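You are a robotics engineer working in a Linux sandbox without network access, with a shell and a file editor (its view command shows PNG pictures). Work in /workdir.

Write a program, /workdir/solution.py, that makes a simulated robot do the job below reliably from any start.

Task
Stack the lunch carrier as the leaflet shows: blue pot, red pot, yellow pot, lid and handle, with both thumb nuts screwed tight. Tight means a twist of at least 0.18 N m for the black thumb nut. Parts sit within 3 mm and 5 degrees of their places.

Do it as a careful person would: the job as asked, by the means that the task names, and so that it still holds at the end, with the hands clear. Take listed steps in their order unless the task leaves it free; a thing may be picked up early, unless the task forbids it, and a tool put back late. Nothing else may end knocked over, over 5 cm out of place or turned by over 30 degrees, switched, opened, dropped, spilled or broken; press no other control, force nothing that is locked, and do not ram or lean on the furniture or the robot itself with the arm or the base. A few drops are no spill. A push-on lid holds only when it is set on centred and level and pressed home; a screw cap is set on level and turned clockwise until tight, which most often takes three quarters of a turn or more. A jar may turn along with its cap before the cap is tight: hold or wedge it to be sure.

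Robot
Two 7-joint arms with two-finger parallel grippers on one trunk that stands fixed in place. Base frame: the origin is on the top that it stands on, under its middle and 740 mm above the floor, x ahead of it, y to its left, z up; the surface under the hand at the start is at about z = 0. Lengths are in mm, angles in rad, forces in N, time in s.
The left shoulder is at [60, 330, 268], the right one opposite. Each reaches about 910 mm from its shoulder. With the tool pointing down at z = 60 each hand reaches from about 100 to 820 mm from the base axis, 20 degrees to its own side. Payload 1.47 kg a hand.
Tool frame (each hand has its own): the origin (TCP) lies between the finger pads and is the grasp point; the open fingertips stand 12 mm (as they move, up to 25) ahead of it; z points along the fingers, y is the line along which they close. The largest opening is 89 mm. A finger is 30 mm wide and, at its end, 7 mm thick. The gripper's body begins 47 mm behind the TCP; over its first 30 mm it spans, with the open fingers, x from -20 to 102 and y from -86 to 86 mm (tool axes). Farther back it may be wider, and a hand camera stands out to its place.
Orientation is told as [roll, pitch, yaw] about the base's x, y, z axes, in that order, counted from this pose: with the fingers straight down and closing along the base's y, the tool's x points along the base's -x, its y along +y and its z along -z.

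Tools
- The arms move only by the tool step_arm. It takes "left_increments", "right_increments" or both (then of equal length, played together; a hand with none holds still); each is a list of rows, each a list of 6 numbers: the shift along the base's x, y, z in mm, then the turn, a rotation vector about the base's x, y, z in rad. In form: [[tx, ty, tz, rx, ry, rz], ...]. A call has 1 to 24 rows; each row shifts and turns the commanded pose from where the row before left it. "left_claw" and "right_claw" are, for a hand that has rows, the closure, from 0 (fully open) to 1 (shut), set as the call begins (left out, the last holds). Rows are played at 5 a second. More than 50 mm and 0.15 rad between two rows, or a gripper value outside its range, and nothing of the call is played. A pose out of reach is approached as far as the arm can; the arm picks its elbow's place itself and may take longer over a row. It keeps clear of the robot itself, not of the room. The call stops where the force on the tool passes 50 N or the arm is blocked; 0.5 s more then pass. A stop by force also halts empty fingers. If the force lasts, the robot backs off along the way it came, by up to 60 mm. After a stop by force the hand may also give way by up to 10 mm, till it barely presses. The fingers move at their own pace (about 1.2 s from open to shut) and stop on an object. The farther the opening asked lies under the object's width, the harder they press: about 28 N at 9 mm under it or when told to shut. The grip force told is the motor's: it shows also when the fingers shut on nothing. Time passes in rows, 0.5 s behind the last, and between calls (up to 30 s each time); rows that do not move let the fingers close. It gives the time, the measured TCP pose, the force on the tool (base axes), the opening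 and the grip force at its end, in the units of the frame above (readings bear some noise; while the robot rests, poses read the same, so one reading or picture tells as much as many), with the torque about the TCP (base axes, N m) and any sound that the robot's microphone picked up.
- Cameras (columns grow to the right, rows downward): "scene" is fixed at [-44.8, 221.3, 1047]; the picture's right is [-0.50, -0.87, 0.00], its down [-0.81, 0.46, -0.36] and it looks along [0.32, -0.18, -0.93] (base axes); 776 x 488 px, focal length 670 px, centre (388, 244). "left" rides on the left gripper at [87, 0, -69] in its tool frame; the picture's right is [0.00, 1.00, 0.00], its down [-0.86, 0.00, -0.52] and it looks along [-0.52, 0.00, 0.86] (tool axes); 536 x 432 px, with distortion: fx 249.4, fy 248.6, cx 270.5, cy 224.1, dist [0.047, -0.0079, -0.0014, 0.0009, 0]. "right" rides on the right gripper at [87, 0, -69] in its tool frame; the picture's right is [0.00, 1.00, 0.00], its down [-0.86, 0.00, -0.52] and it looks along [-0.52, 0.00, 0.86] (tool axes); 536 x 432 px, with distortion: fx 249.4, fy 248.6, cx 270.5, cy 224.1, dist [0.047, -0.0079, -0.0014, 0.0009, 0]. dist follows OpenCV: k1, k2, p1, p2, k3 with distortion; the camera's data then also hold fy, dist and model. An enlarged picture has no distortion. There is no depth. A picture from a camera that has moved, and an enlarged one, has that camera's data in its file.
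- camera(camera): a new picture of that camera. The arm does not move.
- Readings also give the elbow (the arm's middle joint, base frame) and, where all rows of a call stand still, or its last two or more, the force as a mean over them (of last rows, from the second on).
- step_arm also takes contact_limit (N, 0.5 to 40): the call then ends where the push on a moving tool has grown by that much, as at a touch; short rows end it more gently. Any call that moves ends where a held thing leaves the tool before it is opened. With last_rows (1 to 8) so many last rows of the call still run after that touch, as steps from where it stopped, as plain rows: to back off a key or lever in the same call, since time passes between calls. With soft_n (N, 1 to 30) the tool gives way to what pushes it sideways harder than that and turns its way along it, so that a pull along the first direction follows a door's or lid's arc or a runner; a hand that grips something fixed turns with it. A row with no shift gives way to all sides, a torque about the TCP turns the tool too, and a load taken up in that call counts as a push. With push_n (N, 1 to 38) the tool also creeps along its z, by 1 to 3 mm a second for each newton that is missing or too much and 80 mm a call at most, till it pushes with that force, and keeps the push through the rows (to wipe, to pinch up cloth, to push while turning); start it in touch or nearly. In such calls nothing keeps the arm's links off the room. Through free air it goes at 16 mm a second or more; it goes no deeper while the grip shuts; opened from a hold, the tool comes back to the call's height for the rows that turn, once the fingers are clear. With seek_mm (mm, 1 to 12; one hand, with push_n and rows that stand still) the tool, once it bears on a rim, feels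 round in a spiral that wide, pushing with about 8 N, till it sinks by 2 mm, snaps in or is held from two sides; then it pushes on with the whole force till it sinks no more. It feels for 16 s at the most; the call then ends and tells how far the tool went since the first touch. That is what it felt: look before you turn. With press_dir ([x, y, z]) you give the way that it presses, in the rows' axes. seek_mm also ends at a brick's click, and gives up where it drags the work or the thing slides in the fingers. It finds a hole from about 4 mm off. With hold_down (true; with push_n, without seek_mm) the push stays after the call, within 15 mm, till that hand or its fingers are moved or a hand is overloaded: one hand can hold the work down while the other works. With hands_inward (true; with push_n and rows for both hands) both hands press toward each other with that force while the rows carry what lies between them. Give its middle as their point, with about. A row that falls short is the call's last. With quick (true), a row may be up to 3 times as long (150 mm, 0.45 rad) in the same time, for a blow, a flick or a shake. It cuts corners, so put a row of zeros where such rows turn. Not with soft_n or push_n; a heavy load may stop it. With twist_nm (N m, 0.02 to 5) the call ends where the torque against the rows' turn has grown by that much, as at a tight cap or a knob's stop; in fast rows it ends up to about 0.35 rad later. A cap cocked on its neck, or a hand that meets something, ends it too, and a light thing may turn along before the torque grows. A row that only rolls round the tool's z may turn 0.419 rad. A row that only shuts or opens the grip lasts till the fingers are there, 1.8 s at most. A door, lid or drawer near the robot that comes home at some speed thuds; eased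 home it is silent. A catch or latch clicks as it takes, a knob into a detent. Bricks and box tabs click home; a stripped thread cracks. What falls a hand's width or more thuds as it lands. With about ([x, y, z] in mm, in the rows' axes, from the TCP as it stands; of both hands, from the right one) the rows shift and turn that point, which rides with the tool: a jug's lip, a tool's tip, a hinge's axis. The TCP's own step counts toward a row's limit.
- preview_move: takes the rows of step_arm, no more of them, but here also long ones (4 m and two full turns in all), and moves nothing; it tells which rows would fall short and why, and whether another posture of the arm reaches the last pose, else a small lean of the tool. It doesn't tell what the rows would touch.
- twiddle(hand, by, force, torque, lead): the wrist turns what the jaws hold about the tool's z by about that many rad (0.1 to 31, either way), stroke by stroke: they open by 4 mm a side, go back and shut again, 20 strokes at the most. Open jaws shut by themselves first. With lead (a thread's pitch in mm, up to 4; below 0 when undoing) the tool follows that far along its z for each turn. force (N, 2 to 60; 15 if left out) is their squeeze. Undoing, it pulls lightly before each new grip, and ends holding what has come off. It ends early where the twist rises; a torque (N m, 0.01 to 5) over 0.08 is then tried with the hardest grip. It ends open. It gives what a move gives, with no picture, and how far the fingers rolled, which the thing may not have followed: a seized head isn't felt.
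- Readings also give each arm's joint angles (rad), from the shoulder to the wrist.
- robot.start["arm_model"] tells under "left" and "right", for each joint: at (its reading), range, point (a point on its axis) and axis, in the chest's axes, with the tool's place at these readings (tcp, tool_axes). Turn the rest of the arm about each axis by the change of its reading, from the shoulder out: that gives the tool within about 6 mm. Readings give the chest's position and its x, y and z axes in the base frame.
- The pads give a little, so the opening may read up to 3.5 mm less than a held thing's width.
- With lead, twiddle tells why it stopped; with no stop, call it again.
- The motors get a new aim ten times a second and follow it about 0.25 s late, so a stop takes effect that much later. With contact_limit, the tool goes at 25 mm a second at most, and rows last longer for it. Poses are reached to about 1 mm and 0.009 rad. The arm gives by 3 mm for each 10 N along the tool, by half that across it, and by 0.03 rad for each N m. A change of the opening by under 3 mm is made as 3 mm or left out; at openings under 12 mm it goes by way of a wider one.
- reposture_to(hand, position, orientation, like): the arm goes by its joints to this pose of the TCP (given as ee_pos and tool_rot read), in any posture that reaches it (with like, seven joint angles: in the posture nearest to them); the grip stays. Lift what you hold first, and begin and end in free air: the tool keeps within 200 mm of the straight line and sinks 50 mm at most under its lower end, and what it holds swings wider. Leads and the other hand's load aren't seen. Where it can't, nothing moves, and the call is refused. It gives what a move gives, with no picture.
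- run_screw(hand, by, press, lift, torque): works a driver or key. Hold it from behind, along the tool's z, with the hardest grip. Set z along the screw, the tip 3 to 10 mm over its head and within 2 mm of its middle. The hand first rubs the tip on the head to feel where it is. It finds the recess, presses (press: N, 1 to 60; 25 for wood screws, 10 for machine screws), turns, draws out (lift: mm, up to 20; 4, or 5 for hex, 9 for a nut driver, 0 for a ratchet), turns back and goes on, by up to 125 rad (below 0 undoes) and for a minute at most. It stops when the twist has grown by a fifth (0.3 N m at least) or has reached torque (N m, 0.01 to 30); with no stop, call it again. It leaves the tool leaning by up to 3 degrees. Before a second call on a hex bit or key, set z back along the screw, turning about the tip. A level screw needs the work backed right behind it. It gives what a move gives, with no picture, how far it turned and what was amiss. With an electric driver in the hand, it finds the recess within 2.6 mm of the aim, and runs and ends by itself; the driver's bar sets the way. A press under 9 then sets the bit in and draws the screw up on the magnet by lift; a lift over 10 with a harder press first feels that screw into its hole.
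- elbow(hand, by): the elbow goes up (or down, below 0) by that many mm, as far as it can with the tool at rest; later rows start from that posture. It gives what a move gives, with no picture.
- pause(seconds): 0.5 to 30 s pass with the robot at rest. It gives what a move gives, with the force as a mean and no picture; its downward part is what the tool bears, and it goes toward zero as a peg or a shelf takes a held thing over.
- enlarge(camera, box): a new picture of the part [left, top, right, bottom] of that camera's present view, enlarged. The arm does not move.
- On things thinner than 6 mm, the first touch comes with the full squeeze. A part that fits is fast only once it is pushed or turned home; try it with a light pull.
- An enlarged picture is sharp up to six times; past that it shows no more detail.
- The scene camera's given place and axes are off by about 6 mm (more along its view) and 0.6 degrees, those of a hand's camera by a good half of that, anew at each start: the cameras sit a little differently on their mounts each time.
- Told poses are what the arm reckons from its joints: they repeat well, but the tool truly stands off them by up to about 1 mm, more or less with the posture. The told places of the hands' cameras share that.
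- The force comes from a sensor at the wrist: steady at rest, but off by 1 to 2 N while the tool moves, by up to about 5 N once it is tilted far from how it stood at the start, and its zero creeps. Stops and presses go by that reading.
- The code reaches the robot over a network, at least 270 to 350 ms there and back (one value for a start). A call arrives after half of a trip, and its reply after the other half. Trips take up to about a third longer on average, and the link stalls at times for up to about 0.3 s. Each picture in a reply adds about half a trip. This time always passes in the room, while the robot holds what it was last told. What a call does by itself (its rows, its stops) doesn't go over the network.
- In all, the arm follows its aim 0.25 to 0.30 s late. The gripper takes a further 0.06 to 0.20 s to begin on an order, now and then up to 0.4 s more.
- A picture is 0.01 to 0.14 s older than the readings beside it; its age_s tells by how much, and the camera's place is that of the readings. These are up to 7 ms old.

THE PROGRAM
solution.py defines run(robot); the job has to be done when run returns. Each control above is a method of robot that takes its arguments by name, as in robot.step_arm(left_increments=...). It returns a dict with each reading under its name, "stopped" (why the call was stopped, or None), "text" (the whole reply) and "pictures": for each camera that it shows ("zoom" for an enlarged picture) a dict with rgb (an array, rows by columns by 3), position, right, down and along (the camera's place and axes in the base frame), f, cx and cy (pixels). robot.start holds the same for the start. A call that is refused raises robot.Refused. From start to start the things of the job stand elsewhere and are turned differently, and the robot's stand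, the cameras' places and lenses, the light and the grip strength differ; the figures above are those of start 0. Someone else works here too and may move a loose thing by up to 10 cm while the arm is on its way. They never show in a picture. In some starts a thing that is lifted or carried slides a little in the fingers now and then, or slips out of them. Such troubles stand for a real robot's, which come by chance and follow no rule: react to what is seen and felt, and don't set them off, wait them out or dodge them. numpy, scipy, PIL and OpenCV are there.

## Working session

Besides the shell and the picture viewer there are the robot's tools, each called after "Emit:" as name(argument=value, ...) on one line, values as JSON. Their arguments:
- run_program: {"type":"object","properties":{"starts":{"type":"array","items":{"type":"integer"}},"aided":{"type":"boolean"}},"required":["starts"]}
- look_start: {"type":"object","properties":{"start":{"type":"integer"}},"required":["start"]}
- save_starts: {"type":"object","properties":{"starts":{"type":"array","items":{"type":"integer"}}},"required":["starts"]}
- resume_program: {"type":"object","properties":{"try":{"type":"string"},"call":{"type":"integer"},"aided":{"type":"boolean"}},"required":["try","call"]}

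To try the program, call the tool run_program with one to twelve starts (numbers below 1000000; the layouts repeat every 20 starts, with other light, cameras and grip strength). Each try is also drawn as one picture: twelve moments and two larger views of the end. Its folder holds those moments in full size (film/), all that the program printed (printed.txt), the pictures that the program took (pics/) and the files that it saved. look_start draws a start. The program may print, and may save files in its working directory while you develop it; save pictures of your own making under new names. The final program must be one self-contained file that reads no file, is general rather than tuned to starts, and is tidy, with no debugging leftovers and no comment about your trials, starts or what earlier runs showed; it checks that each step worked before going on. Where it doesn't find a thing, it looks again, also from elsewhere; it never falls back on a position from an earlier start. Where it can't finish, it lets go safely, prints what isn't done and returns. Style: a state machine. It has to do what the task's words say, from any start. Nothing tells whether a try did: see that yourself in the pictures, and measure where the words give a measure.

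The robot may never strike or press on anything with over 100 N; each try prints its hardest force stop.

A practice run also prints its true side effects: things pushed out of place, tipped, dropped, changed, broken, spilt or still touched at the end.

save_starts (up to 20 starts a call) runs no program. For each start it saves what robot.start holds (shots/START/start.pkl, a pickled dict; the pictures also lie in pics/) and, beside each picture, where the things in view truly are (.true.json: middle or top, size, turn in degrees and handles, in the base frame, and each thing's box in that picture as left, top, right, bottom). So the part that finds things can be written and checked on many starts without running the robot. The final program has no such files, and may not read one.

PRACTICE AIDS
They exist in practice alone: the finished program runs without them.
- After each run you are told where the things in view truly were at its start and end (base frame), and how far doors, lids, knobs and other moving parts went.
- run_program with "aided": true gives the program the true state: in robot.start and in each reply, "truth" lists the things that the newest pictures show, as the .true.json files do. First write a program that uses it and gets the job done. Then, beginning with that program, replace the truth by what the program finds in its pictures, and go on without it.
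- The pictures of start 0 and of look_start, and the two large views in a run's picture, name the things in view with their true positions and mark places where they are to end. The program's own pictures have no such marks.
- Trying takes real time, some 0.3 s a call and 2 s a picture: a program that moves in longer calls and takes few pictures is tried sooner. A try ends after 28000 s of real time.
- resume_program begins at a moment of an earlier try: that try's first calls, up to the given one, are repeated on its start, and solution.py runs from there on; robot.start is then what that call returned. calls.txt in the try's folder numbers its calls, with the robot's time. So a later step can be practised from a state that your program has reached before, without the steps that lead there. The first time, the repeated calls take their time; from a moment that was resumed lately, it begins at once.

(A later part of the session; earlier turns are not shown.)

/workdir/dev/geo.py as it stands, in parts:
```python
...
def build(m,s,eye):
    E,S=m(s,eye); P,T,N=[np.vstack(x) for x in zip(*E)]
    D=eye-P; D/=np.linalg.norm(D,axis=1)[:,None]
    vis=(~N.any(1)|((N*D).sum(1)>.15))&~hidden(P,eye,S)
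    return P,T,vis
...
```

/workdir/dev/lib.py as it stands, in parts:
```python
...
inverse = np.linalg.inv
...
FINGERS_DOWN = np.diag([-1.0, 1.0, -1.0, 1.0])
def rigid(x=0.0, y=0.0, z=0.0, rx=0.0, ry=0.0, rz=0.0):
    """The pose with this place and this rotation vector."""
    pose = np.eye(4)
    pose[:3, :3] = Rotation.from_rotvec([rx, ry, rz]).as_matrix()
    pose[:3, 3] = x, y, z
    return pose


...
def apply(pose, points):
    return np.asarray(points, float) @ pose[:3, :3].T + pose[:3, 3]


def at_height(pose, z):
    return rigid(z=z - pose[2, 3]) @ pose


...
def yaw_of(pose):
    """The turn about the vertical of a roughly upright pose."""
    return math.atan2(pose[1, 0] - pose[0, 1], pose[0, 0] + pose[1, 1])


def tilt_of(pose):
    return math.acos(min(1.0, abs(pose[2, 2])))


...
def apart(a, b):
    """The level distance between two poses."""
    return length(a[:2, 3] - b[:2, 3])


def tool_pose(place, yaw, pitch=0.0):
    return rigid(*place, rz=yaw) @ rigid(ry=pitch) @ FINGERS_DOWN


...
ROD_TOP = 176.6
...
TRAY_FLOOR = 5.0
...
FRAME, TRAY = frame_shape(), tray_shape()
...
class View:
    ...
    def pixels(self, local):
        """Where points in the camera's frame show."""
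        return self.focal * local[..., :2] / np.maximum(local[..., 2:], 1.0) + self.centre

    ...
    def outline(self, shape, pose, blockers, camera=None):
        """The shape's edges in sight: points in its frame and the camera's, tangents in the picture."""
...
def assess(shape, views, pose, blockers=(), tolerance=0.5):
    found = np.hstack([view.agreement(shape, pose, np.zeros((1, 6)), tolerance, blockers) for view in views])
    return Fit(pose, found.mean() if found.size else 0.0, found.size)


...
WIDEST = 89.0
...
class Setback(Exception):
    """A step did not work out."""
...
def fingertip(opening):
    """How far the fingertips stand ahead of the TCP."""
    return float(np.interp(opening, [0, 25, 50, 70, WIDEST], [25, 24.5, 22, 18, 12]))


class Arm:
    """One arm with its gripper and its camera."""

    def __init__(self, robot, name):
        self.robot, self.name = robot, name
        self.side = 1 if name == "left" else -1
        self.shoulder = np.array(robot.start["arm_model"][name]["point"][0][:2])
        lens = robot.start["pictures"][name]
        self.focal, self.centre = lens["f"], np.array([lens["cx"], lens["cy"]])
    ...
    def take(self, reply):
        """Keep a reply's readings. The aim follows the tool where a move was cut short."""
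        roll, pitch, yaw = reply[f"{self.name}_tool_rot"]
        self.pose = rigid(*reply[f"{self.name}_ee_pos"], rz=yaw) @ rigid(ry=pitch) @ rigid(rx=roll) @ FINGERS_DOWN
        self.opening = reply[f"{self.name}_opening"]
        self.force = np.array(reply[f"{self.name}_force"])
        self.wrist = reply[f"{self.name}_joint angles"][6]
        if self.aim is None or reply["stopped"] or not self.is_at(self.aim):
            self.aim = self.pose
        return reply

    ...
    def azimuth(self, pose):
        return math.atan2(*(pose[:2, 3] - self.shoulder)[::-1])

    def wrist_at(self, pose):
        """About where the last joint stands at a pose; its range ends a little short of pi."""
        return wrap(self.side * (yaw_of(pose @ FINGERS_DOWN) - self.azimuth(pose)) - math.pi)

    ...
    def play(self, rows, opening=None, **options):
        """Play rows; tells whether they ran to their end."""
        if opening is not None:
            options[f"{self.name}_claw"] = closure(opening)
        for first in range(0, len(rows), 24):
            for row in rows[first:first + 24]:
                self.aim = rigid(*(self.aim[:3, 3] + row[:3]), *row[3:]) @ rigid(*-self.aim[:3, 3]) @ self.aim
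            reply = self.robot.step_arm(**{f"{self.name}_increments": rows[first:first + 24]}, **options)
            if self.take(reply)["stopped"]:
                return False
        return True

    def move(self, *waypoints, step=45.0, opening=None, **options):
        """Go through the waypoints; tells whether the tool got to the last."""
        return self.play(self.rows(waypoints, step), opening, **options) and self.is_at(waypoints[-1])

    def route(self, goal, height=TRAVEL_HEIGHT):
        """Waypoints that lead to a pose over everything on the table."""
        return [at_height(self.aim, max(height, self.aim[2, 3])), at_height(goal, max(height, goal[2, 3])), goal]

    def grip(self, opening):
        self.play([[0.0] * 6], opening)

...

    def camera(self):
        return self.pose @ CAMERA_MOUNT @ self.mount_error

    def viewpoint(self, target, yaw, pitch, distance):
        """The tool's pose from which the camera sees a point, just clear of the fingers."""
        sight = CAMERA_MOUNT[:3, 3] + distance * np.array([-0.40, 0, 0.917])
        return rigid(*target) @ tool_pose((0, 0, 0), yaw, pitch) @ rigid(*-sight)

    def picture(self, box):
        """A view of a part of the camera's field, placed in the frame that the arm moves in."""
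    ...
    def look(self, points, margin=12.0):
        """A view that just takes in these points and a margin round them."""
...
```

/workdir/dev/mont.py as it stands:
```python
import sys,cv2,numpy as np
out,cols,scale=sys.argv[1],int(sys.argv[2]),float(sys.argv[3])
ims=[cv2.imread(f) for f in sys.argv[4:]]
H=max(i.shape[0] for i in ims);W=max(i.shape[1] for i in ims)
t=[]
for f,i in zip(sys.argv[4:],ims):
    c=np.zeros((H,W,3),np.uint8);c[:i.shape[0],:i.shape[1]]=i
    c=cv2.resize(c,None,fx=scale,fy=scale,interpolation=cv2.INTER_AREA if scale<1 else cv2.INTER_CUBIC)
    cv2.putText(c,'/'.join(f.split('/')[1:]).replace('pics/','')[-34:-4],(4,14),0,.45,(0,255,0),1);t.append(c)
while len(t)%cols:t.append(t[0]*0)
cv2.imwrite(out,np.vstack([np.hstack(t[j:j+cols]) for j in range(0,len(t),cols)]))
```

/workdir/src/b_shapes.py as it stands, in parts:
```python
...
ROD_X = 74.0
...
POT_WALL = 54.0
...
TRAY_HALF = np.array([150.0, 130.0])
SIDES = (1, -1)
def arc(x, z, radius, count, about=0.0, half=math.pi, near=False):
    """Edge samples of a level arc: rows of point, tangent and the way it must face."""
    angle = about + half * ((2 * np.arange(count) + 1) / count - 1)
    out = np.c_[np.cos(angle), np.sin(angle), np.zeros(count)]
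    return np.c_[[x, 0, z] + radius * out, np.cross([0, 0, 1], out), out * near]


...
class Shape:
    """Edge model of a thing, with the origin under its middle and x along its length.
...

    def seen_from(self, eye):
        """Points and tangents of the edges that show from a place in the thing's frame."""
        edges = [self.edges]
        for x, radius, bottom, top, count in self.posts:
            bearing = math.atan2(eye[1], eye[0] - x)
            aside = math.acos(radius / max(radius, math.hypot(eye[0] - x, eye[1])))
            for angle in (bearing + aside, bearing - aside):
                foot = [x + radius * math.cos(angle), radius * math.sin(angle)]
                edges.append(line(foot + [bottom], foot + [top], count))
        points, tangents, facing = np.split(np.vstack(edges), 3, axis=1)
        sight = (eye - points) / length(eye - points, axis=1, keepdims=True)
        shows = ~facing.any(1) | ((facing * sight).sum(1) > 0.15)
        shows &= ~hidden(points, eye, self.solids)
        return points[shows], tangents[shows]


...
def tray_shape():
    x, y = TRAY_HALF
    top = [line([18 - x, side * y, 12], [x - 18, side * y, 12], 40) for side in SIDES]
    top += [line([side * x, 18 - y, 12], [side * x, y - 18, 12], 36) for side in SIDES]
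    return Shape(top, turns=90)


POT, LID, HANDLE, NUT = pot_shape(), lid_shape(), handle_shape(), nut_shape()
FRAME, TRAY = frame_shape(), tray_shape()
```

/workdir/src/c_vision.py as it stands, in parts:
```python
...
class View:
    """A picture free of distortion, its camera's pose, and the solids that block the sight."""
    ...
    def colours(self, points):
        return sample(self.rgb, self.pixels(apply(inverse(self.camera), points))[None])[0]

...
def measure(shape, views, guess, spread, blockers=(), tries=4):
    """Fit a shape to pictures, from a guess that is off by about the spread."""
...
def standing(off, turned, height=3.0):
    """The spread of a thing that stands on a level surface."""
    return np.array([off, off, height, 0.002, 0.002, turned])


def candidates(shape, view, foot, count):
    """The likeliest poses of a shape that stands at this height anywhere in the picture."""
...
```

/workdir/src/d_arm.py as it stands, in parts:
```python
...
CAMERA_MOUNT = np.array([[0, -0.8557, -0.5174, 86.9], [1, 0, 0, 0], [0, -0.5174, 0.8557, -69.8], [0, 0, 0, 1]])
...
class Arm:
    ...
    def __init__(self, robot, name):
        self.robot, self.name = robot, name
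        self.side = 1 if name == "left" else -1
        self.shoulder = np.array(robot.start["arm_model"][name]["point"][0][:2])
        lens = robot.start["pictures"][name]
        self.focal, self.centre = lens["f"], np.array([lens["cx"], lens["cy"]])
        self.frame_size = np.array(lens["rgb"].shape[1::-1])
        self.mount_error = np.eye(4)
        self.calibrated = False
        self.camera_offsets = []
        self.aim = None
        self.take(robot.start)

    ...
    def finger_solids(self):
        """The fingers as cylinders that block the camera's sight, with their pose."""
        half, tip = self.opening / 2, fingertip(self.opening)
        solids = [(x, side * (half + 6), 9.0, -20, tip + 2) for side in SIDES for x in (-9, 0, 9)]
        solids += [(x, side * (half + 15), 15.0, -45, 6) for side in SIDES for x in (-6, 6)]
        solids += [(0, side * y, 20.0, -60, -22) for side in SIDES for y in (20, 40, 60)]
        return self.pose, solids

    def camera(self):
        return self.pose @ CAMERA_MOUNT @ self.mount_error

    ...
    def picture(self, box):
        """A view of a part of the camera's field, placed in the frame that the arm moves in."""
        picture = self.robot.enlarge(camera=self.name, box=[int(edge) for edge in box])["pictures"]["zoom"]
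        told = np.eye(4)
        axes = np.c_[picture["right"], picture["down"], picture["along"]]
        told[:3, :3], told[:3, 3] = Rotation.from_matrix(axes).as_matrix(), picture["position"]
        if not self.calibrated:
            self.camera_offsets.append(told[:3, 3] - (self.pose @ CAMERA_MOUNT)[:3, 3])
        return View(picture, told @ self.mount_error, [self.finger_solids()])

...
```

```bash
cd /workdir && python - <<'EOF'
p='src/b_shapes.py'; s=open(p).read()
s=s.replace('''    def seen_from(self, eye):''','''    def raised(self, z):
        """The same shape, standing so much higher."""
        lift = np.r_[0, 0, z, np.zeros(6)]
        return Shape([self.top + lift], [self.edges[len(self.top):] + lift],
                     [(x, radius, bottom + z, top + z, count) for x, radius, bottom, top, count in self.posts],
                     [(x, y, radius, bottom + z, top + z) for x, y, radius, bottom, top in self.solids], self.turns)

    def seen_from(self, eye):''')
s=s.replace('''    return Shape(top, turns=90)
''','''    rim = [(*point, 3.5, 0, 17) for point in np.vstack(top)[:, :2] * (1 - 3.5 / TRAY_HALF)]
    rim += [(sx * (x - 18 + dx), sy * (y - 18 + dy), 3.5, 0, 17)
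            for sx, sy, (dx, dy) in product(SIDES, SIDES, arc(0, 0, 14.5, 5, math.pi / 4, math.pi / 4)[:, :2])]
    return Shape(top, solids=rim, turns=90)
''') if False else s
open(p,'w').write(s)
p='src/d_arm.py'; s=open(p).read()
s=s.replace('''        self.mount_error = np.eye(4)
        self.calibrated = False
        self.camera_offsets = []
''','''        self.mount_error, self.camera_shift = np.eye(4), np.eye(4)
        self.calibrated = False
''')
s=s.replace('''        if not self.calibrated:
            self.camera_offsets.append(told[:3, 3] - (self.pose @ CAMERA_MOUNT)[:3, 3])
        return View(picture, told @ self.mount_error, [self.finger_solids()])''','''        return View(picture, self.camera_shift @ told @ self.mount_error, [self.finger_solids()])''')
open(p,'w').write(s)
EOF
cat > src/e_parts.py <<'EOF'
# ------------------------------------------------------------------------------------ parts

# grasps: tool poses in the part's frame; opening: of the fingers on their way to it;
# width: what they read when they hold it; entry: the height at which a rod enters it.
Kind = namedtuple("Kind", "shape grasps opening width entry")
# seat: the places, in the carrier's frame, that it may end at.
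Part = namedtuple("Part", "name kind seat")

HALF_TURNS = (0.0, math.pi)
ALL_ROUND = np.arange(24) * math.tau / 24
POTS = Kind(POT, [tool_pose((0, side * POT_WALL, 51.5), yaw) for side in SIDES for yaw in HALF_TURNS], 24, 7, 32.5)
LIDS = Kind(LID, [tool_pose((0, 0, 42.5), yaw) for yaw in ALL_ROUND], 50, 26, 0)
HANDLES = Kind(HANDLE, [tool_pose((0, 0, 73), yaw) for yaw in HALF_TURNS], 45, 17.5, 0)
NUTS = Kind(NUT, [tool_pose((0, 0, 27.5), yaw) for yaw in ALL_ROUND], 42, 26.5, 0)

PARTS = [Part("blue pot", POTS, rigid(z=6)), Part("red pot", POTS, rigid(z=46)), Part("yellow pot", POTS, rigid(z=86)),
         Part("lid", LIDS, rigid(z=125)), Part("handle", HANDLES, rigid(z=126)),
         Part("nut", NUTS, rigid(ROD_X, 0, 162)), Part("nut", NUTS, rigid(-ROD_X, 0, 162))]


def carrier_shape(parts):
    """The frame with these parts on it; it is first sought by the uppermost."""
    layers = [FRAME] + [part.kind.shape.raised(part.seat[2, 3]) for part in parts if part.kind is not NUTS]
    return Shape([layers[-1].top], [layers[-1].edges[len(layers[-1].top):]] + [layer.edges for layer in layers[-3:-1]],
                 sum((layer.posts for layer in layers), []), sum((layer.solids for layer in layers), []), turns=45)


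def ring_colours(view, pose, radius, z):
    return view.colours(apply(pose, arc(0, z, radius, 40)[:, :3])) + 5


def brightness(view, pose, radius, z):
    return np.median(ring_colours(view, pose, radius, z).mean(1))


def name_of(shape, view, fit):
    """What a fitted shape is, going by its edges and its colours; None if it is nothing."""
    pose = fit.pose
    if shape is POT and fit.score > 0.38:
        red, green, blue = np.vstack([ring_colours(view, pose, 51, 38), ring_colours(view, pose, 52, 30)]).T
        shares = {"blue pot": 2 * np.mean(blue > red), "red pot": np.mean(green < 0.5 * red),
                  "yellow pot": np.mean((green > 0.62 * red) & (blue < 0.55 * green))}
        return max(shares, key=shares.get)
    if shape is LID and fit.score > 0.5 and brightness(view, pose, 7, 31) < 0.75 * brightness(view, pose, 45, 8):
        return "lid"
    if shape is HANDLE and fit.score > 0.42:
        return "handle"
    if shape is NUT and fit.score > 0.38 and brightness(view, pose, 1, 15) < 0.9 * brightness(view, pose, 8, 15):
        return "nut"
    return None


def sightings(shape, view, foot, blockers=()):
    """Fits of a standing shape of which most is in the picture, the best first and none twice."""
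    fits = [measure(shape, [view], pose, standing(2.5, 0.04), blockers, tries=1)
            for pose in candidates(shape, view, foot, 5)]
    kept = []
    for fit in sorted(fits, key=lambda fit: -fit.score):
        whole = len(shape.seen_from(apply(inverse(fit.pose), view.camera[:3, 3]))[0])
        if fit.shown > 0.65 * whole and all(apart(fit.pose, other.pose) > 20 for other in kept):
            kept.append(fit)
    return kept


EOF
python - <<'EOF'
import sys,glob,pickle; sys.path.insert(0,'dev')
import numpy as np
for f in sorted(glob.glob('runs/*/survey.pkl')):
    S=pickle.load(open(f,'rb')); T=S['truth']
    g=lambda n:[t for t in T if n in t['name']]
    fr=g('frame')[0]; lf=g('leaflet')[0]
    print(f[-13:-11],'frame',fr['centre'][:2],fr['yaw'],'leaf',lf['centre'][:2],lf['yaw'],'nuts',[t['centre'] for t in g('nut')])
EOF
```

```text
20 frame [363.0, 185.0] -141.0 leaf [635.0, 192.0] -91.0 nuts [[185.0, -162.0, 8.0], [290.0, -126.0, 13.0]]
21 frame [400.0, 204.0] 168.0 leaf [635.0, 195.0] -90.0 nuts [[344.0, -213.0, 8.0], [130.0, -80.0, 8.0]]
22 frame [385.0, 207.0] -66.0 leaf [635.0, 195.0] -90.0 nuts [[258.0, -157.0, 13.0], [166.0, -167.0, 8.0]]
23 frame [379.0, 109.0] -101.0 leaf [635.0, 95.0] -90.0 nuts [[124.0, -175.0, 8.0], [296.0, -196.0, 13.0]]
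24 frame [387.0, 158.0] 27.0 leaf [632.0, 128.0] -90.0 nuts [[285.0, -199.0, 13.0], [196.0, -211.0, 8.0]]
25 frame [414.0, 177.0] 0.0 leaf [634.0, 140.0] -90.0 nuts [[82.0, -115.0, 8.0], [249.0, -242.0, 13.0]]
26 frame [364.0, 128.0] 177.0 leaf [635.0, 145.0] -90.0 nuts [[242.0, -203.0, 13.0], [157.0, -158.0, 8.0]]
27 frame [312.0, 148.0] 11.0 leaf [635.0, 145.0] -90.0 nuts [[320.0, -155.0, 13.0], [116.0, -208.0, 8.0]]
28 frame [350.0, 96.0] 22.0 leaf [635.0, 95.0] -90.0 nuts [[268.0, -218.0, 13.0], [183.0, -218.0, 8.0]]
29 frame [339.0, 104.0] -179.0 leaf [585.0, 95.0] -90.0 nuts [[189.0, -274.0, 13.0], [76.0, -235.0, 8.0]]
30 frame [319.0, 157.0] 97.0 leaf [635.0, 145.0] -90.0 nuts [[246.0, -171.0, 13.0], [138.0, -172.0, 8.0]]
31 frame [412.0, 153.0] 4.0 leaf [635.0, 145.0] -90.0 nuts [[142.0, -134.0, 8.0], [61.0, -175.0, 8.0]]
32 frame [337.0, 147.0] 35.0 leaf [585.0, 145.0] -90.0 nuts [[76.0, -162.0, 8.0], [73.0, -231.0, 8.0]]
33 frame [351.0, 151.0] -6.0 leaf [635.0, 145.0] -90.0 nuts [[154.0, -154.0, 8.0], [77.0, -196.0, 8.0]]
34 frame [273.0, 158.0] -165.0 leaf [635.0, 145.0] -90.0 nuts [[162.0, -170.0, 8.0], [315.0, -264.0, 8.0]]
35 frame [421.0, 153.0] -53.0 leaf [635.0, 145.0] -90.0 nuts [[181.0, -230.0, 8.0], [179.0, -112.0, 8.0]]
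36 frame [291.0, 117.0] 175.0 leaf [584.0, 95.0] -90.0 nuts [[144.0, -112.0, 8.0], [292.0, -152.0, 13.0]]
37 frame [406.0, 98.0] -132.0 leaf [633.0, 77.0] -90.0 nuts [[192.0, -204.0, 8.0], [265.0, -250.0, 13.0]]
38 frame [285.0, 118.0] -4.0 leaf [635.0, 145.0] -90.0 nuts [[320.0, -155.0, 13.0], [266.0, -206.0, 13.0]]
39 frame [415.0, 151.0] 176.0 leaf [635.0, 145.0] -90.0 nuts [[348.0, -164.0, 13.0], [202.0, -169.0, 8.0]]
```

```bash
cd /workdir && python dev/mont.py /tmp/m.png 3 1.0 runs/010_start29/pics/017_zoom.png runs/010_start25/pics/017_zoom.png runs/011_start34/pics/017_zoom.png $(ls runs/005_start8/y_*.png | head -3)
```

```text
(no output)
```

View /tmp/m.png

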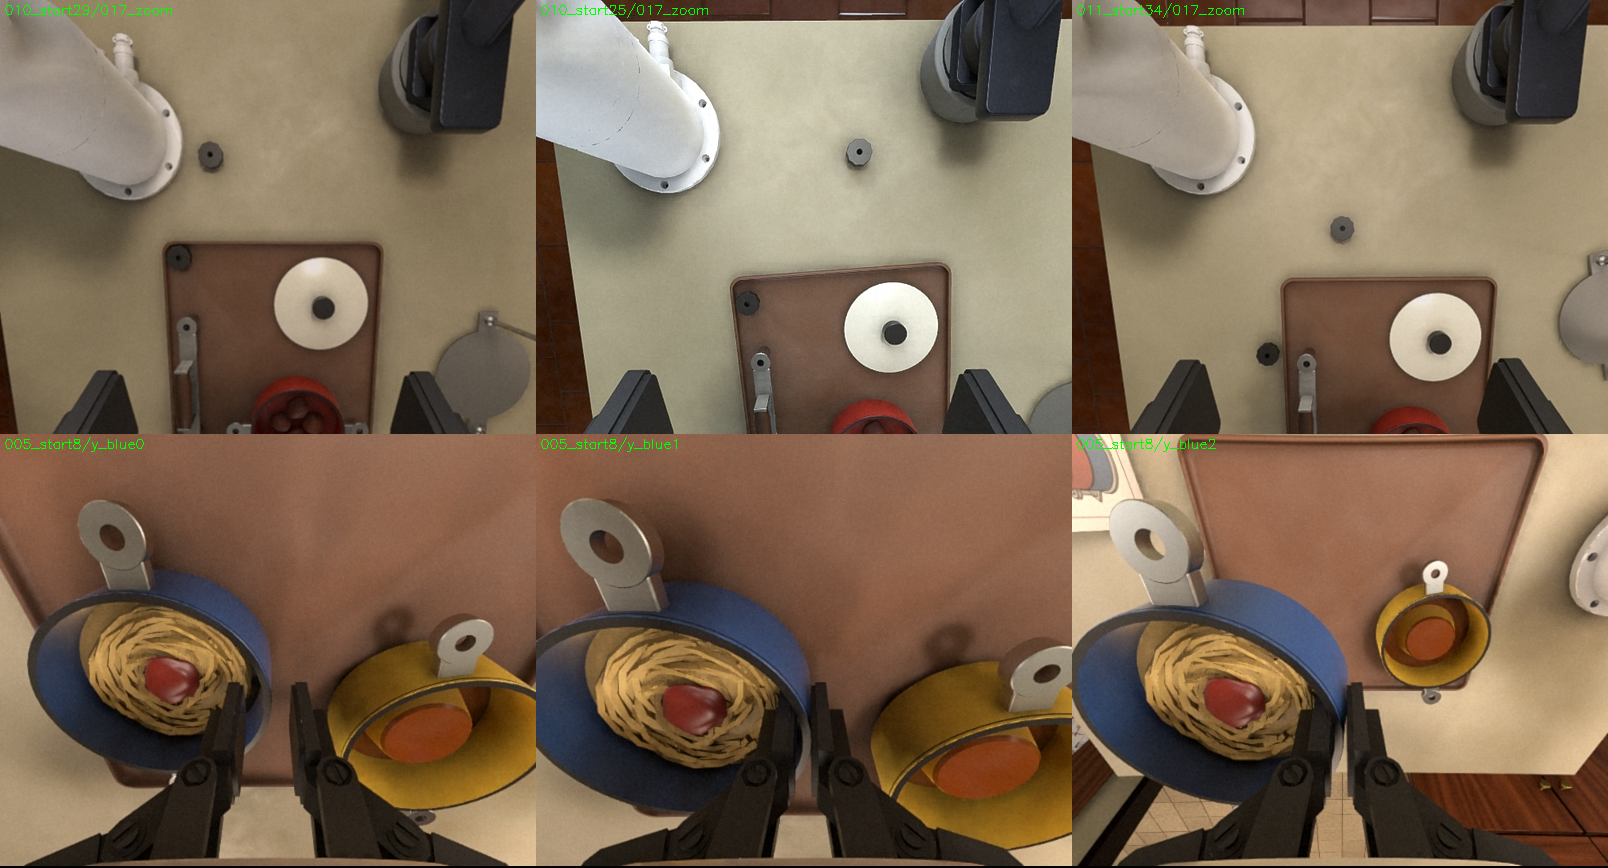

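```bash
cd /workdir && python - <<'EOF'
p='src/b_shapes.py'; s=open(p).read()
s=s.replace('''    return Shape(top, turns=90)
''','''    corners = [arc(0, 0, 18, 5, math.atan2(sy, sx), math.pi / 4)[:, :2] + (sx * (x - 18), sy * (y - 18))
               for sx, sy in product(SIDES, SIDES)]
    rim = np.vstack([np.vstack(top)[:, :2], *corners]) * (1 - 3 / TRAY_HALF)
    return Shape(top, solids=[(*point, 3.5, 0, 17) for point in rim], turns=90)
''')
open(p,'w').write(s)
p='src/d_arm.py'; s=open(p).read()
s=s.replace('''    def camera(self):''','''    def strain(self, pose):
        """A cost for a pose that brings the wrist near the end of its range."""
        wrist = abs(self.wrist_at(pose))
        return wrist + 100 * max(0.0, wrist - 2.5)

    def camera(self):''')
s=s.replace('''class Arm:''','''def hand_points(opening):
    """Points on the outside of the fingers, the gripper's body and its camera."""
    half, tip = opening / 2, fingertip(opening)
    points = [(x, side * (half + out), z) for side in SIDES for x in (-13, -6, 0, 6, 13)
              for out, z in ((0, tip), (7, tip), (9, tip - 15), (22, tip - 32), (42, -47))]
    return np.array(points + [(x, y, -47) for x in (40, 70, 102) for y in (-25, 0, 25)])


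def clearance(points, obstacles):
    """The least distance of points from obstacles, each a pose and its upright cylinders."""
    gaps = [np.inf]
    for pose, solids in obstacles:
        local, (x, y, radius, _, top) = apply(inverse(pose), points)[:, :, None], np.transpose(solids)
        gaps.append(np.maximum(np.hypot(local[:, 0] - x, local[:, 1] - y) - radius, local[:, 2] - top).min())
    return min(gaps)


class Arm:''')
open(p,'w').write(s)
EOF
cat > src/f_job.py <<'EOF'
# -------------------------------------------------------------------------------------- job

Lookout = namedtuple("Lookout", "hand x y yaw")
LOOKOUTS = [Lookout("left", 370, 150, 0.0), Lookout("left", 350, 430, 0.3),
            Lookout("right", 380, -140, 0.0), Lookout("right", 190, -170, 0.0)]
WIDE_BOX = (70, 0, 466, 320)
HOVER = 35.0


class Job:
    """The state machine. Each state is a method that gives the next one."""

    def __init__(self, robot):
        self.robot = robot
        self.arms = {name: Arm(robot, name) for name in ("left", "right")}
        self.arm = self.arms["right"]
        self.stacked = []
        self.seen = {}
        self.frame = self.place = self.held = self.goal = self.seat = None
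        self.visits, self.failures = Counter(), Counter()

    @property
    def part(self):
        return PARTS[len(self.stacked)]

    @property
    def kind(self):
        return self.part.kind

    def run(self):
        state = self.search
        while state:
            state = state()

    # Looking

    def park(self):
        arm = self.arm
        arm.move(*arm.route(tool_pose((300, arm.side * 480, 340), arm.side * 1.5)))

    def use(self, hand):
        if self.arm is not self.arms[hand]:
            self.park()
            self.arm = self.arms[hand]
        return self.arm

    def survey(self, lookout):
        """Note what shows from a lookout; gives the names of the things found."""
        arm = self.use(lookout.hand)
        self.visits[lookout] += 1
        arm.move(*arm.route(arm.viewpoint((lookout.x, lookout.y, 0), lookout.yaw, 0.35, 420)), opening=WIDEST)
        view, found = arm.picture(WIDE_BOX), {}
        for shape in {part.kind.shape for part in PARTS[len(self.stacked):]}:
            for fit in sightings(shape, view, 2.5 if shape is NUT else TRAY_FLOOR):
                found.setdefault(name_of(shape, view, fit), []).append(fit.pose)
        if self.frame is None:
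            for fit in sightings(carrier_shape(self.stacked), view, 0)[:1]:
                if fit.score > 0.36:
                    self.frame = fit.pose
        if self.kind is NUTS:
            found["tray"] = [fit.pose for fit in sightings(TRAY, view, 0)[:1] if fit.score > 0.45]
        self.seen.update({name: poses for name, poses in found.items() if name and poses})
        return found

    def look_at(self, shape, pose, margin=12.0):
        return self.arm.look(apply(pose, shape.edges[:, :3]), margin)

    def look_at_carrier(self):
        view = self.look_at(FRAME, self.frame, 15)
        if self.held is not None:
            view.blockers.append((self.arm.pose @ self.held, self.kind.shape.solids))
        return view

    def measure_hold(self, spread):
        """Find how the part lies in the fingers."""
        arm, shape = self.arm, self.kind.shape
        guess = arm.pose @ self.held
        fit = measure(shape, [self.look_at(shape, guess, 8)], guess, np.array(spread))
        if fit.score < 0.35:
            raise Setback("hold")
        self.held = inverse(arm.pose) @ fit.pose

    # Planning

    def obstacles(self):
        things = [(self.frame, carrier_shape(self.stacked).solids)]
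        shapes = {"tray": TRAY, **{part.name: part.kind.shape for part in PARTS[len(self.stacked):]}}
        for name, shape in shapes.items():
            things += [(pose, shape.solids) for pose in self.seen.get(name, ())
                       if shape is TRAY or apart(pose, self.place) > 20]
        return things

    def cost(self, pose, obstacles=()):
        points = apply(pose, hand_points(self.kind.opening))
        gap = clearance(points, obstacles)
        return self.arm.strain(pose) + points[:, 0].max() / 25 + max(0.0, 8 - gap) ** 2

    def best_seat(self, held):
        """The cost and the seat, among those that differ by a turn, that suit a hold best."""
        yaws = ALL_ROUND if self.kind is LIDS else HALF_TURNS
        if self.kind is NUTS:
            yaws = np.add(HALF_TURNS, -yaw_of(inverse(held) @ FINGERS_DOWN))
        seats = [self.part.seat @ rigid(rz=yaw) for yaw in yaws]
        return min(((self.cost(self.frame @ seat @ inverse(held)), seat) for seat in seats), key=lambda pair: pair[0])

    def best_grasp(self):
        obstacles = self.obstacles()
        return min(self.kind.grasps,
                   key=lambda grasp: self.cost(self.place @ grasp, obstacles) + self.best_seat(inverse(grasp))[0])

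    def over_seat(self, gap):
        """The tool's pose that holds the part over its seat, so far short of the rods' tips."""
        foot = ROD_TOP + gap - self.kind.entry
        return self.frame @ at_height(self.seat, foot) @ inverse(self.held)

    # States

    def search(self):
        name = self.part.name
        known = self.seen.get(name)
        order = sorted(LOOKOUTS, key=lambda lookout: apart(known[0], rigid(lookout.x, lookout.y))
                       if known else self.visits[lookout])
        for lookout in order:
            found = self.survey(lookout)
            if found.get(name) and self.frame is not None:
                self.place = found[name][0]
                return self.approach if self.arm.calibrated else self.calibrate
        raise Setback("not found")

    def calibrate(self):
        arm, shape, views, shifts = self.arm, self.kind.shape, [], []
        for turn, pitch, distance in ((0.5, 0.4, 260), (1.7, -0.1, 200), (2.9, 0.4, 200), (4.2, 0.0, 260)):
            yaw = arm.azimuth(self.place) + arm.side * turn
            arm.move(arm.viewpoint(apply(self.place, shape.centre), yaw, pitch, distance))
            views.append(self.look_at(shape, self.place, 20))
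            shifts.append((arm.camera() - views[-1].camera)[:3, 3])
        pose, error = calibrate(shape, views, self.place)
        for view in views:
            view.camera = view.camera @ error
        if min(assess(shape, [view], pose).score for view in views) < 0.35:
            raise Setback("calibration")
        arm.mount_error, arm.camera_shift, arm.calibrated = error, rigid(*np.mean(shifts, 0)), True
        self.place = arm.camera_shift @ pose
        return self.approach

    def approach(self):
        arm, shape = self.arm, self.kind.shape
        grasp = self.best_grasp()
        if not arm.move(*arm.route(rigid(z=50) @ self.place @ grasp), opening=self.kind.opening):
            raise Setback("reach")
        view = self.look_at(shape, self.place)
        fit = measure(shape, [view], self.place, standing(3, 0.03))
        if name_of(shape, view, fit) != self.part.name:
            raise Setback("gone")
        self.place, self.goal = fit.pose, fit.pose @ grasp
        return self.pick

    def pick(self):
        arm = self.arm
        arm.move(rigid(z=28) @ self.goal)
        if not arm.move(self.goal, step=4, contact_limit=3):
            raise Setback("blocked")
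        arm.grip(0)
        if abs(arm.opening - self.kind.width) > 4:
            raise Setback("missed")
        self.held = inverse(arm.pose) @ self.place
        arm.move(rigid(z=40) @ self.goal, step=10)
        self.measure_hold([3, 3, 4, 0.07, 0.07, 0.03])
        return self.aim

    def aim(self):
        arm, views = self.arm, []
        self.seat = self.best_seat(self.held)[1]
        for side in SIDES:
            if side * self.held[1, 3] > -20:
                aside = self.over_seat(self.kind.entry + 95) @ rigid(y=self.held[1, 3] + side * 55)
                arm.move(*arm.route(aside, aside[2, 3]))
                views.append(self.look_at_carrier())
        fit = measure(carrier_shape(self.stacked), views, self.frame, standing(5, 0.04))
        if fit.score < 0.3:
            raise Setback("carrier")
        self.frame = fit.pose
        arm.move(*arm.route(self.over_seat(HOVER), 0))
        self.measure_hold([1.5, 1.5, 1.5, 0.03, 0.03, 0.02])
        views.append(self.look_at_carrier())
        if self.kind is LIDS:
            fit = measure(carrier_shape(self.stacked), views, self.frame, standing(1, 0.01, 1))
        else:
            blockers = [(self.frame @ part.seat, part.kind.shape.solids) for part in self.stacked]
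            fit = measure(FRAME, views, self.frame, standing(1, 0.01, 1), blockers)
        self.frame = fit.pose
        return self.screw if self.kind is NUTS else self.lower

    def lower(self):
        arm = self.arm
        goal = self.frame @ self.seat @ inverse(self.held)
        arm.move(self.over_seat(15), step=10)
        if (arm.move(self.over_seat(3), step=4, contact_limit=3) and arm.move(self.over_seat(-6), step=1.5, contact_limit=3)
                and arm.move(rigid(z=7) @ goal, step=5, contact_limit=5)):
            arm.move(rigid(z=-5) @ goal, step=1.5, contact_limit=4)
        if arm.pose[2, 3] - goal[2, 3] > 2.5:
            raise Setback("stuck")
        return self.release

    def release(self):
        arm = self.arm
        arm.grip(self.kind.opening)
        self.held = None
        arm.move(rigid(z=25) @ arm.aim, step=8)
        arm.move(at_height(arm.aim, 250))
        self.stacked.append(self.part)
        return self.search if len(self.stacked) < 7 else None

    def screw(self):
        return None


def run(robot):
    Job(robot).run()
EOF
cat > dev/debug.py <<'EOF'


# ---- dev only
import pickle, os
np.set_printoptions(precision=1, suppress=True, linewidth=200)
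TRUTH, LAST, DBG = {}, {}, dict(n=0, draw=True, verbose=1)
def _tr(name):
    key={'lid':'lid','handle':'handle','nut':'nut','frame':'frame'}.get(name,name.split()[0])
    return [t for t in TRUTH.get('now',[]) if key in t['name']]
def _ts(name): return ' '.join('%s/%d/t%s'%([int(c) for c in t['centre']],t['yaw'],t['tilt']) for t in _tr(name)).replace(', ',',')
def _ps(p): return '-' if p is None else '%s/%.1f/t%.1f'%(p[:3,3],math.degrees(yaw_of(p)),math.degrees(tilt_of(p)))
_measure=measure
def measure(shape,views,guess,spread,blockers=(),tries=4):
    fit=_measure(shape,views,guess,spread,blockers,tries)
    if tries>1:
        nm=[k for k in ('POT','LID','HANDLE','NUT','FRAME') if globals()[k] is shape]; nm=nm[0] if nm else 'carrier'
        DBG['n']+=1
        if DBG['verbose']>0: print('   m%d %s %s sc %.2f n %d'%(DBG['n'],nm,_ps(fit.pose),fit.score,fit.shown),[round(float(assess(shape,[v],fit.pose,blockers).score),2) for v in views] if len(views)>1 else '')
        if DBG['draw']:
            ims=[]
            for v in views:
                im=np.clip(v.rgb,0,255).astype(np.uint8)[:,:,::-1].copy()
                for u,w in v.pixels(v.outline(shape,fit.pose,blockers)[1]): cv2.circle(im,(int(u*16),int(w*16)),14,(0,255,0),-1,cv2.LINE_AA,4)
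                ims.append(im)
            cv2.imwrite('m%03d_%s.jpg'%(DBG['n'],nm),np.hstack(ims))
    return fit
def _wrap(robot):
    for meth in ('step_arm','enlarge','twiddle','pause','reposture_to'):
        def mk(f,meth):
            def g(**k):
                r=f(**k)
                if r.get('truth'): TRUTH['now']=r['truth']
                LAST['r']=r
                if 't' in r: LAST['t']=r['t']
                if meth!='enlarge' and (r['stopped'] or meth=='twiddle'):
                    h=k.get('hand') or ('left' if 'left_increments' in k else 'right')
                    print('   !',meth,str(r['stopped'])[:150],r[h+'_ee_pos'],r[h+'_force'],r[h+'_opening'])
                return r
            return g
        setattr(robot,meth,mk(getattr(robot,meth),meth))
_STATES=[k for k in ('search','calibrate','approach','pick','aim','lower','release','screw','start_nut','tighten','inspect','put_down','seek_carrier','recover','finish','give_up','check','lift') if hasattr(Job,k)]
def _mk(name,f):
    def g(self,*a):
        if DBG['verbose']>=0: print('%.0fs %s %s'%(LAST.get('t',0),name,PARTS[min(len(self.stacked),6)].name))
        keep=dict(stacked=len(self.stacked),seen=self.seen,frame=self.frame,place=self.place,held=self.held,goal=self.goal,seat=self.seat,hand=self.arm.name,arms={n:(m.mount_error,m.camera_shift,m.calibrated) for n,m in self.arms.items()})
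        pickle.dump(keep,open('state_%04d_%s.pkl'%(LAST.get('t',0),name),'wb'))
        try: return f(self,*a)
        finally:
            if DBG['verbose']>0 and TRUTH and name in('aim','approach','inspect'): print('   true frame',_ts('frame'),'part',_ts(PARTS[min(len(self.stacked),6)].name))
    g.__name__=name
    return g
for k in _STATES: setattr(Job,k,_mk(k,getattr(Job,k)))
def restore(job,path):
    k=pickle.load(open(path,'rb')); job.stacked=PARTS[:k['stacked']]; job.arm=job.arms[k['hand']]
    for n in('seen','frame','place','held','goal','seat'): setattr(job,n,k[n])
    for n,(a,b,c) in k['arms'].items(): m=job.arms[n]; m.mount_error,m.camera_shift,m.calibrated=a,b,c
_run=run
def run(robot):
    _wrap(robot); _run(robot)
EOF
cat > dev/build.sh <<'EOF'
#!/bin/bash
# build.sh [extra files...]  -> solution.py ; no args = clean
cd /workdir; cat src/[a-z]_*.py > dev/lib.py; cat dev/lib.py "$@" > solution.py; python -m py_compile solution.py
EOF
chmod +x dev/build.sh; dev/build.sh dev/debug.py
```

```text
(no output)
```

Emit:
run_program(starts=[20], aided=true)

```text
start 20: the program crashed; ended at 291 s after 135 calls; force stops 0; side effects: vianda handle is still touched; picture: runs/012_start20/film.png
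truly, at the start (base frame, mm): lunch carrier frame middle [363.0, 185.0, 88.0], turned -141.0 degrees; blue lunch pot middle [421.0, 484.0, 27.0], turned -82.0 degrees; red lunch pot middle [428.0, -59.0, 27.0], turned -91.0 degrees; yellow lunch pot middle [276.0, 464.0, 27.0], turned -82.0 degrees; white lunch pot lid middle [281.0, -27.0, 21.0], turned -91.0 degrees; carrying handle middle [372.0, -186.0, 41.0], turned -1.0 degrees; black thumb nut middle [185.0, -162.0, 8.0], turned -170.0 degrees; black thumb nut middle [290.0, -126.0, 13.0], turned 79.0 degrees; lunch carrier leaflet middle [635.0, 192.0, 133.0], turned -91.0 degrees; brown parts tray middle [355.0, -87.0, 9.0], turned -91.0 degrees; brown parts tray middle [349.0, 474.0, 7.0], turned -82.0 degrees
truly, at the end (base frame, mm): lunch carrier frame middle [363.0, 185.0, 88.0], turned -141.0 degrees; blue lunch pot middle [363.0, 186.0, 28.0], turned -141.0 degrees; red lunch pot middle [362.0, 186.0, 68.0], turned -141.0 degrees; yellow lunch pot middle [362.0, 185.0, 108.0], turned -141.0 degrees; white lunch pot lid middle [362.0, 184.0, 140.0], turned -97.0 degrees; carrying handle middle [363.0, 185.0, 211.0], turned 39.0 degrees; black thumb nut middle [185.0, -162.0, 8.0], turned -170.0 degrees; black thumb nut middle [290.0, -126.0, 13.0], turned 79.0 degrees; lunch carrier leaflet middle [635.0, 192.0, 133.0], turned -91.0 degrees; brown parts tray middle [349.0, 474.0, 7.0], turned -82.0 degrees; brown parts tray middle [355.0, -87.0, 9.0], turned -91.0 degrees
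 n 294 [0.51, 0.45]
   true frame [363,185,88]/-141/t0 part [361,185,202]/-141/t1
180s lower yellow pot
   ! step_arm stopped in row 8 (left hand): the force on the tool changed by as much as was asked; the commanded pose now lies on the row's line, as far along as th [327.1, 227.8, 139.8] [-0.2, 0.2, -1.7] 6.5
192s release yellow pot
196s search lid
207s approach lid
   m24 LID [281.7 -27.9   6.2]/0.0/t0.1 sc 0.76 n 147 
   true frame [363,185,88]/-141/t0 part [281,-27,21]/-91/t0
212s pick lid
   m25 LID [281.2 -29.3  46.2]/0.0/t0.2 sc 0.70 n 99 
220s aim lid
   m26 carrier [361.3 185.3   1.4]/39.0/t0.3 sc 0.59 n 648 [0.58, 0.6]
   m27 LID [361.1 183.1 212.5]/-6.1/t0.3 sc 0.67 n 99 
   m28 carrier [361.2 185.3   1.2]/39.1/t0.4 sc 0.59 n 905 [0.56, 0.61, 0.6]
   true frame [363,185,88]/-141/t0 part [361,183,228]/-97/t0
232s lower lid
   ! step_arm stopped in row 8 (right hand): the force on the tool changed by as much as was asked; the commanded pose now lies on the row's line, as far along as t [362.5, 184.3, 167.0] [-0.2, 0.1, 0.3] 25.8
245s release lid
250s search handle
253s approach handle
   m29 HANDLE [ 372.4 -186.2    5.9]/-1.5/t0.1 sc 0.59 n 179 
   true frame [363,185,88]/-141/t0 part [372,-186,41]/-1/t0
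263s pick handle
   m30 HANDLE [ 371.8 -186.2   45.3]/-1.6/t0.7 sc 0.68 n 114 
271s aim handle
   m31 carrier [362.1 184.8   2. ]/38.9/t0.2 sc 0.42 n 715 [0.41, 0.44]
   m32 HANDLE [364.6 185.  211.8]/37.8/t0.9 sc 0.63 n 117 
   m33 FRAME [362.4 184.9   1.1]/38.9/t0.2 sc 0.44 n 248 [0.51, 0.37, 0.44]
   true frame [363,185,88]/-141/t0 part [365,184,248]/39/t3
283s lower handle
   ! step_arm stopped in row 6 (right hand): the force on the tool changed by as much as was asked; the commanded pose now lies on the row's line, as far along as t [362.6, 186.3, 250.3] [-0.7, 2.1, -0.6] 17.7
Traceback (most recent call last):
  File "solution.py", line 942, in run
    _wrap(robot); _run(robot)
                  ~~~~^^^^^^^
  File "solution.py", line 883, in run
    Job(robot).run()
    ~~~~~~~~~~~~~~^^
  File "solution.py", line 697, in run
    state = state()
  File "solution.py", line 930, in g
    try: return f(self,*a)
                ~^^^^^^^^^
  File "solution.py", line 866, in lower
    raise Setback("stuck")
<run_path>.Setback: stuck
```

```bash
cd /workdir && sed -i 's/\[:150\]/[:60]/' dev/debug.py && head -48 runs/012_start20/printed.txt | cut -c1-130; cd runs/012_start20; python ../../dev/mont.py /tmp/m.png 3 1.0 m029* m030* m032*; python - <<'EOF'
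import cv2,numpy as np
a=cv2.imread('/tmp/m.png'); b=cv2.imread('m033_FRAME.jpg'); cv2.imwrite('/tmp/m.png',np.vstack([a[:,:b.shape[1]],b]))
EOF
```

```text
0s search blue pot
11s calibrate blue pot
   m1 POT [420.7 479.3   8. ]/97.6/t0.3 sc 0.68 n 250 
   m2 POT [423.  481.9   6.6]/97.5/t0.4 sc 0.70 n 270 
   m3 POT [420.7 485.5   7.5]/97.6/t0.5 sc 0.72 n 248 
   m4 POT [416.6 485.    7.1]/97.4/t0.3 sc 0.67 n 263 
28s approach blue pot
   m5 POT [420.2 483.7   5.5]/97.7/t0.1 sc 0.74 n 192 
   true frame [363,185,88]/-141/t0 part [421,484,27]/-82/t0
38s pick blue pot
   m6 POT [416.6 483.3  40.8]/97.8/t4.8 sc 0.72 n 155 
46s aim blue pot
   m7 carrier [362.3 185.4  -0. ]/38.8/t0.0 sc 0.57 n 333 
   m8 POT [361.8 185.5 180.4]/38.6/t0.3 sc 0.69 n 155 
   m9 FRAME [362.3 185.6   0.2]/38.8/t0.0 sc 0.56 n 515 [0.56, 0.57]
   true frame [363,185,88]/-141/t0 part [362,185,202]/-141/t0
54s lower blue pot
   ! step_arm stopped in row 8 (left hand): the force on the tool changed by as much as was asked; the commanded pose now lies on 
70s release blue pot
75s search red pot
83s calibrate red pot
   m10 POT [425.8 -60.8   5. ]/88.4/t0.1 sc 0.75 n 248 
   m11 POT [427.1 -59.5   5. ]/88.4/t0.1 sc 0.72 n 274 
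   m12 POT [428.4 -58.7   5.4]/88.4/t0.1 sc 0.71 n 248 
   m13 POT [429.  -60.3   4.8]/88.3/t0.1 sc 0.73 n 273 
98s approach red pot
   m14 POT [428.5 -59.6   6.3]/88.5/t0.0 sc 0.76 n 194 
   true frame [363,185,88]/-141/t0 part [428,-59,27]/-91/t0
106s pick red pot
   m15 POT [423.6 -60.3  41.4]/88.3/t4.8 sc 0.74 n 153 
114s aim red pot
   m16 carrier [362.3 184.9   1.4]/38.6/t0.2 sc 0.56 n 487 
   m17 POT [362.4 184.  179.9]/39.3/t0.3 sc 0.68 n 154 
   m18 FRAME [362.3 184.7   1.1]/38.6/t0.1 sc 0.52 n 381 [0.55, 0.47]
   true frame [363,185,88]/-141/t0 part [363,185,201]/-141/t0
122s lower red pot
   ! step_arm stopped in row 8 (right hand): the force on the tool changed by as much as was asked; the commanded pose now lies on
137s release red pot
141s search yellow pot
150s approach yellow pot
   m19 POT [275.9 463.9   5.6]/97.7/t0.0 sc 0.75 n 191 
   true frame [363,185,88]/-141/t0 part [276,464,27]/-82/t0
164s pick yellow pot
   m20 POT [271.9 462.6  39.9]/97.4/t4.9 sc 0.75 n 155 
171s aim yellow pot
   m21 carrier [362.  186.3   1. ]/39.2/t0.4 sc 0.51 n 494 
   m22 POT [360.9 185.1 179.7]/39.1/t0.4 sc 0.70 n 154 
   m23 FRAME [362.  185.6   0.4]/39.2/t0.2 sc 0.49 n 294 [0.51, 0.45]
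```

View /tmp/m.png

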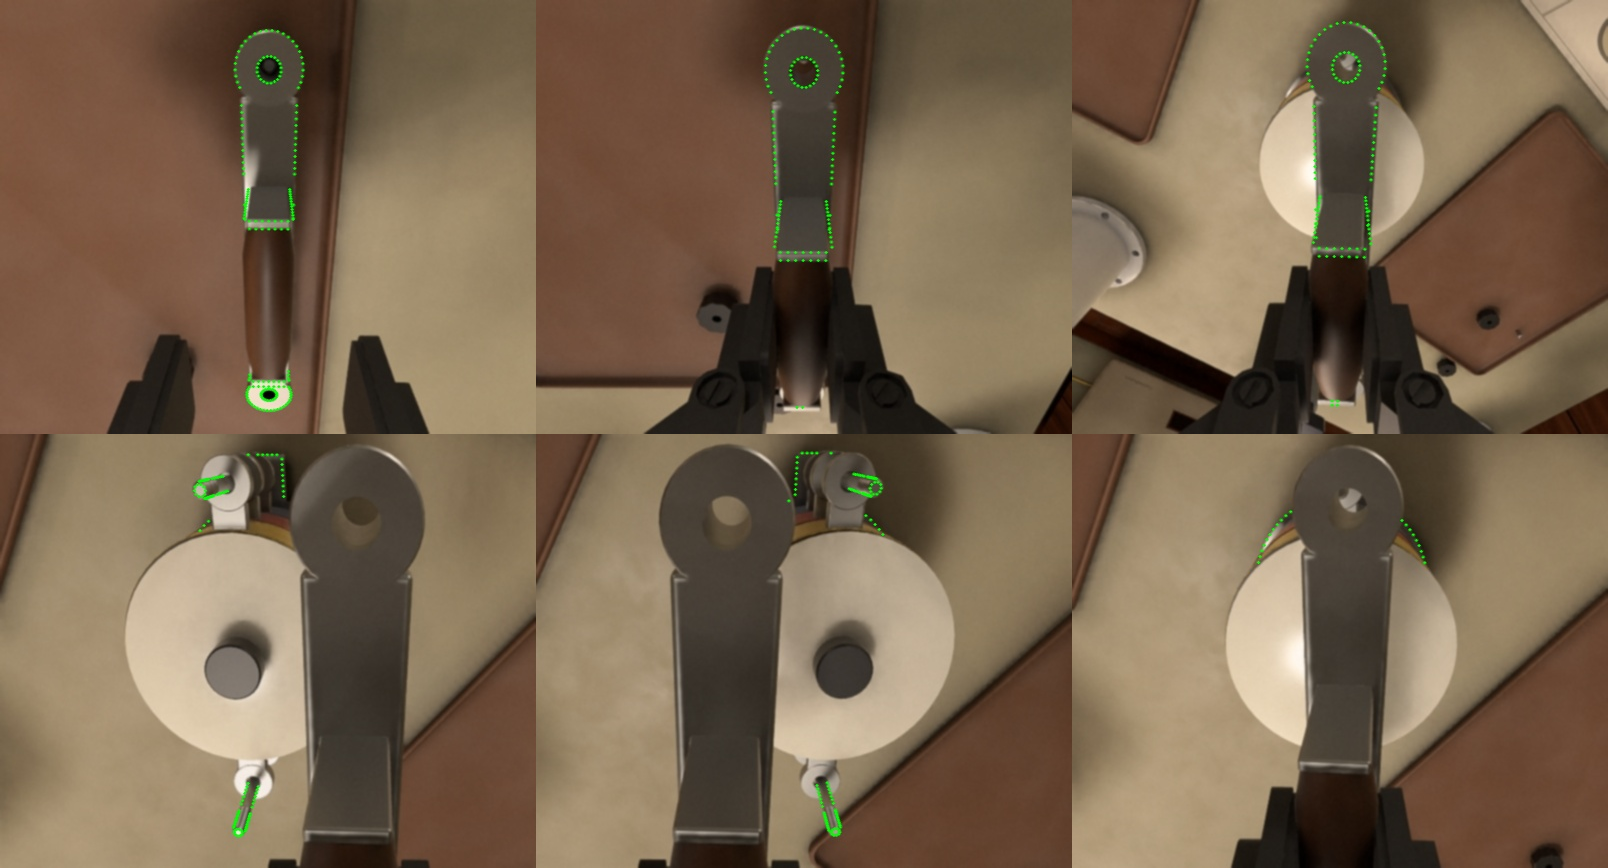

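```bash
cd /workdir && python - <<'EOF'
p='dev/debug.py'; s=open(p).read()
s=s.replace("_measure=measure\n",'''_vi=View.__init__
def _vinit(self,picture,camera,blockers=()): _vi(self,picture,camera,blockers); self.pic=picture
View.__init__=_vinit
_measure=measure
''')
s=s.replace("        if DBG['draw']:\n",'''        if nm in DBG.get('keep',()): pickle.dump(dict(views=[dict(pic=v.pic,cam=v.camera,block=v.blockers) for v in views],guess=guess,spread=spread,blockers=blockers,fit=tuple(fit),truth=TRUTH.get('now'),r={k:v for k,v in LAST.get('arm',{}).items() if k not in('pictures','truth')}),open('m%03d_%s.pkl'%(DBG['n'],nm),'wb'))
        if DBG['draw']:
''')
s=s.replace("if 't' in r: LAST['t']=r['t']","if 't' in r: LAST['t']=r['t']; LAST['arm']=r")
s=s.replace("dict(n=0, draw=True, verbose=1)","dict(n=0, draw=True, verbose=1, keep=('HANDLE','NUT'))")
s=s.replace("if len(views)>1 else '')","if len(views)>1 else '',_ts(nm.lower()) if nm in('HANDLE','LID','NUT') and TRUTH else '')")
open(p,'w').write(s)
EOF
cd runs/012_start20; ls pics/*.png | tail -8; python - <<'EOF'
import cv2,glob,numpy as np
f=sorted(glob.glob('pics/*zoom.png'))
ims=[cv2.resize(cv2.imread(x)[:,168:368],None,fx=2.2,fy=2.2,interpolation=cv2.INTER_CUBIC) for x in (f[-6],f[-5],f[-2])]
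im=np.hstack(ims); im=(255*(im/255.)**0.7).astype(np.uint8)
cv2.imwrite('/tmp/m.png',im)
EOF
```

```text
pics/134_zoom.png
pics/146_zoom.png
pics/149_zoom.png
pics/155_zoom.png
pics/157_zoom.png
pics/159_zoom.png
pics/162_zoom.png
pics/163_zoom.png
```

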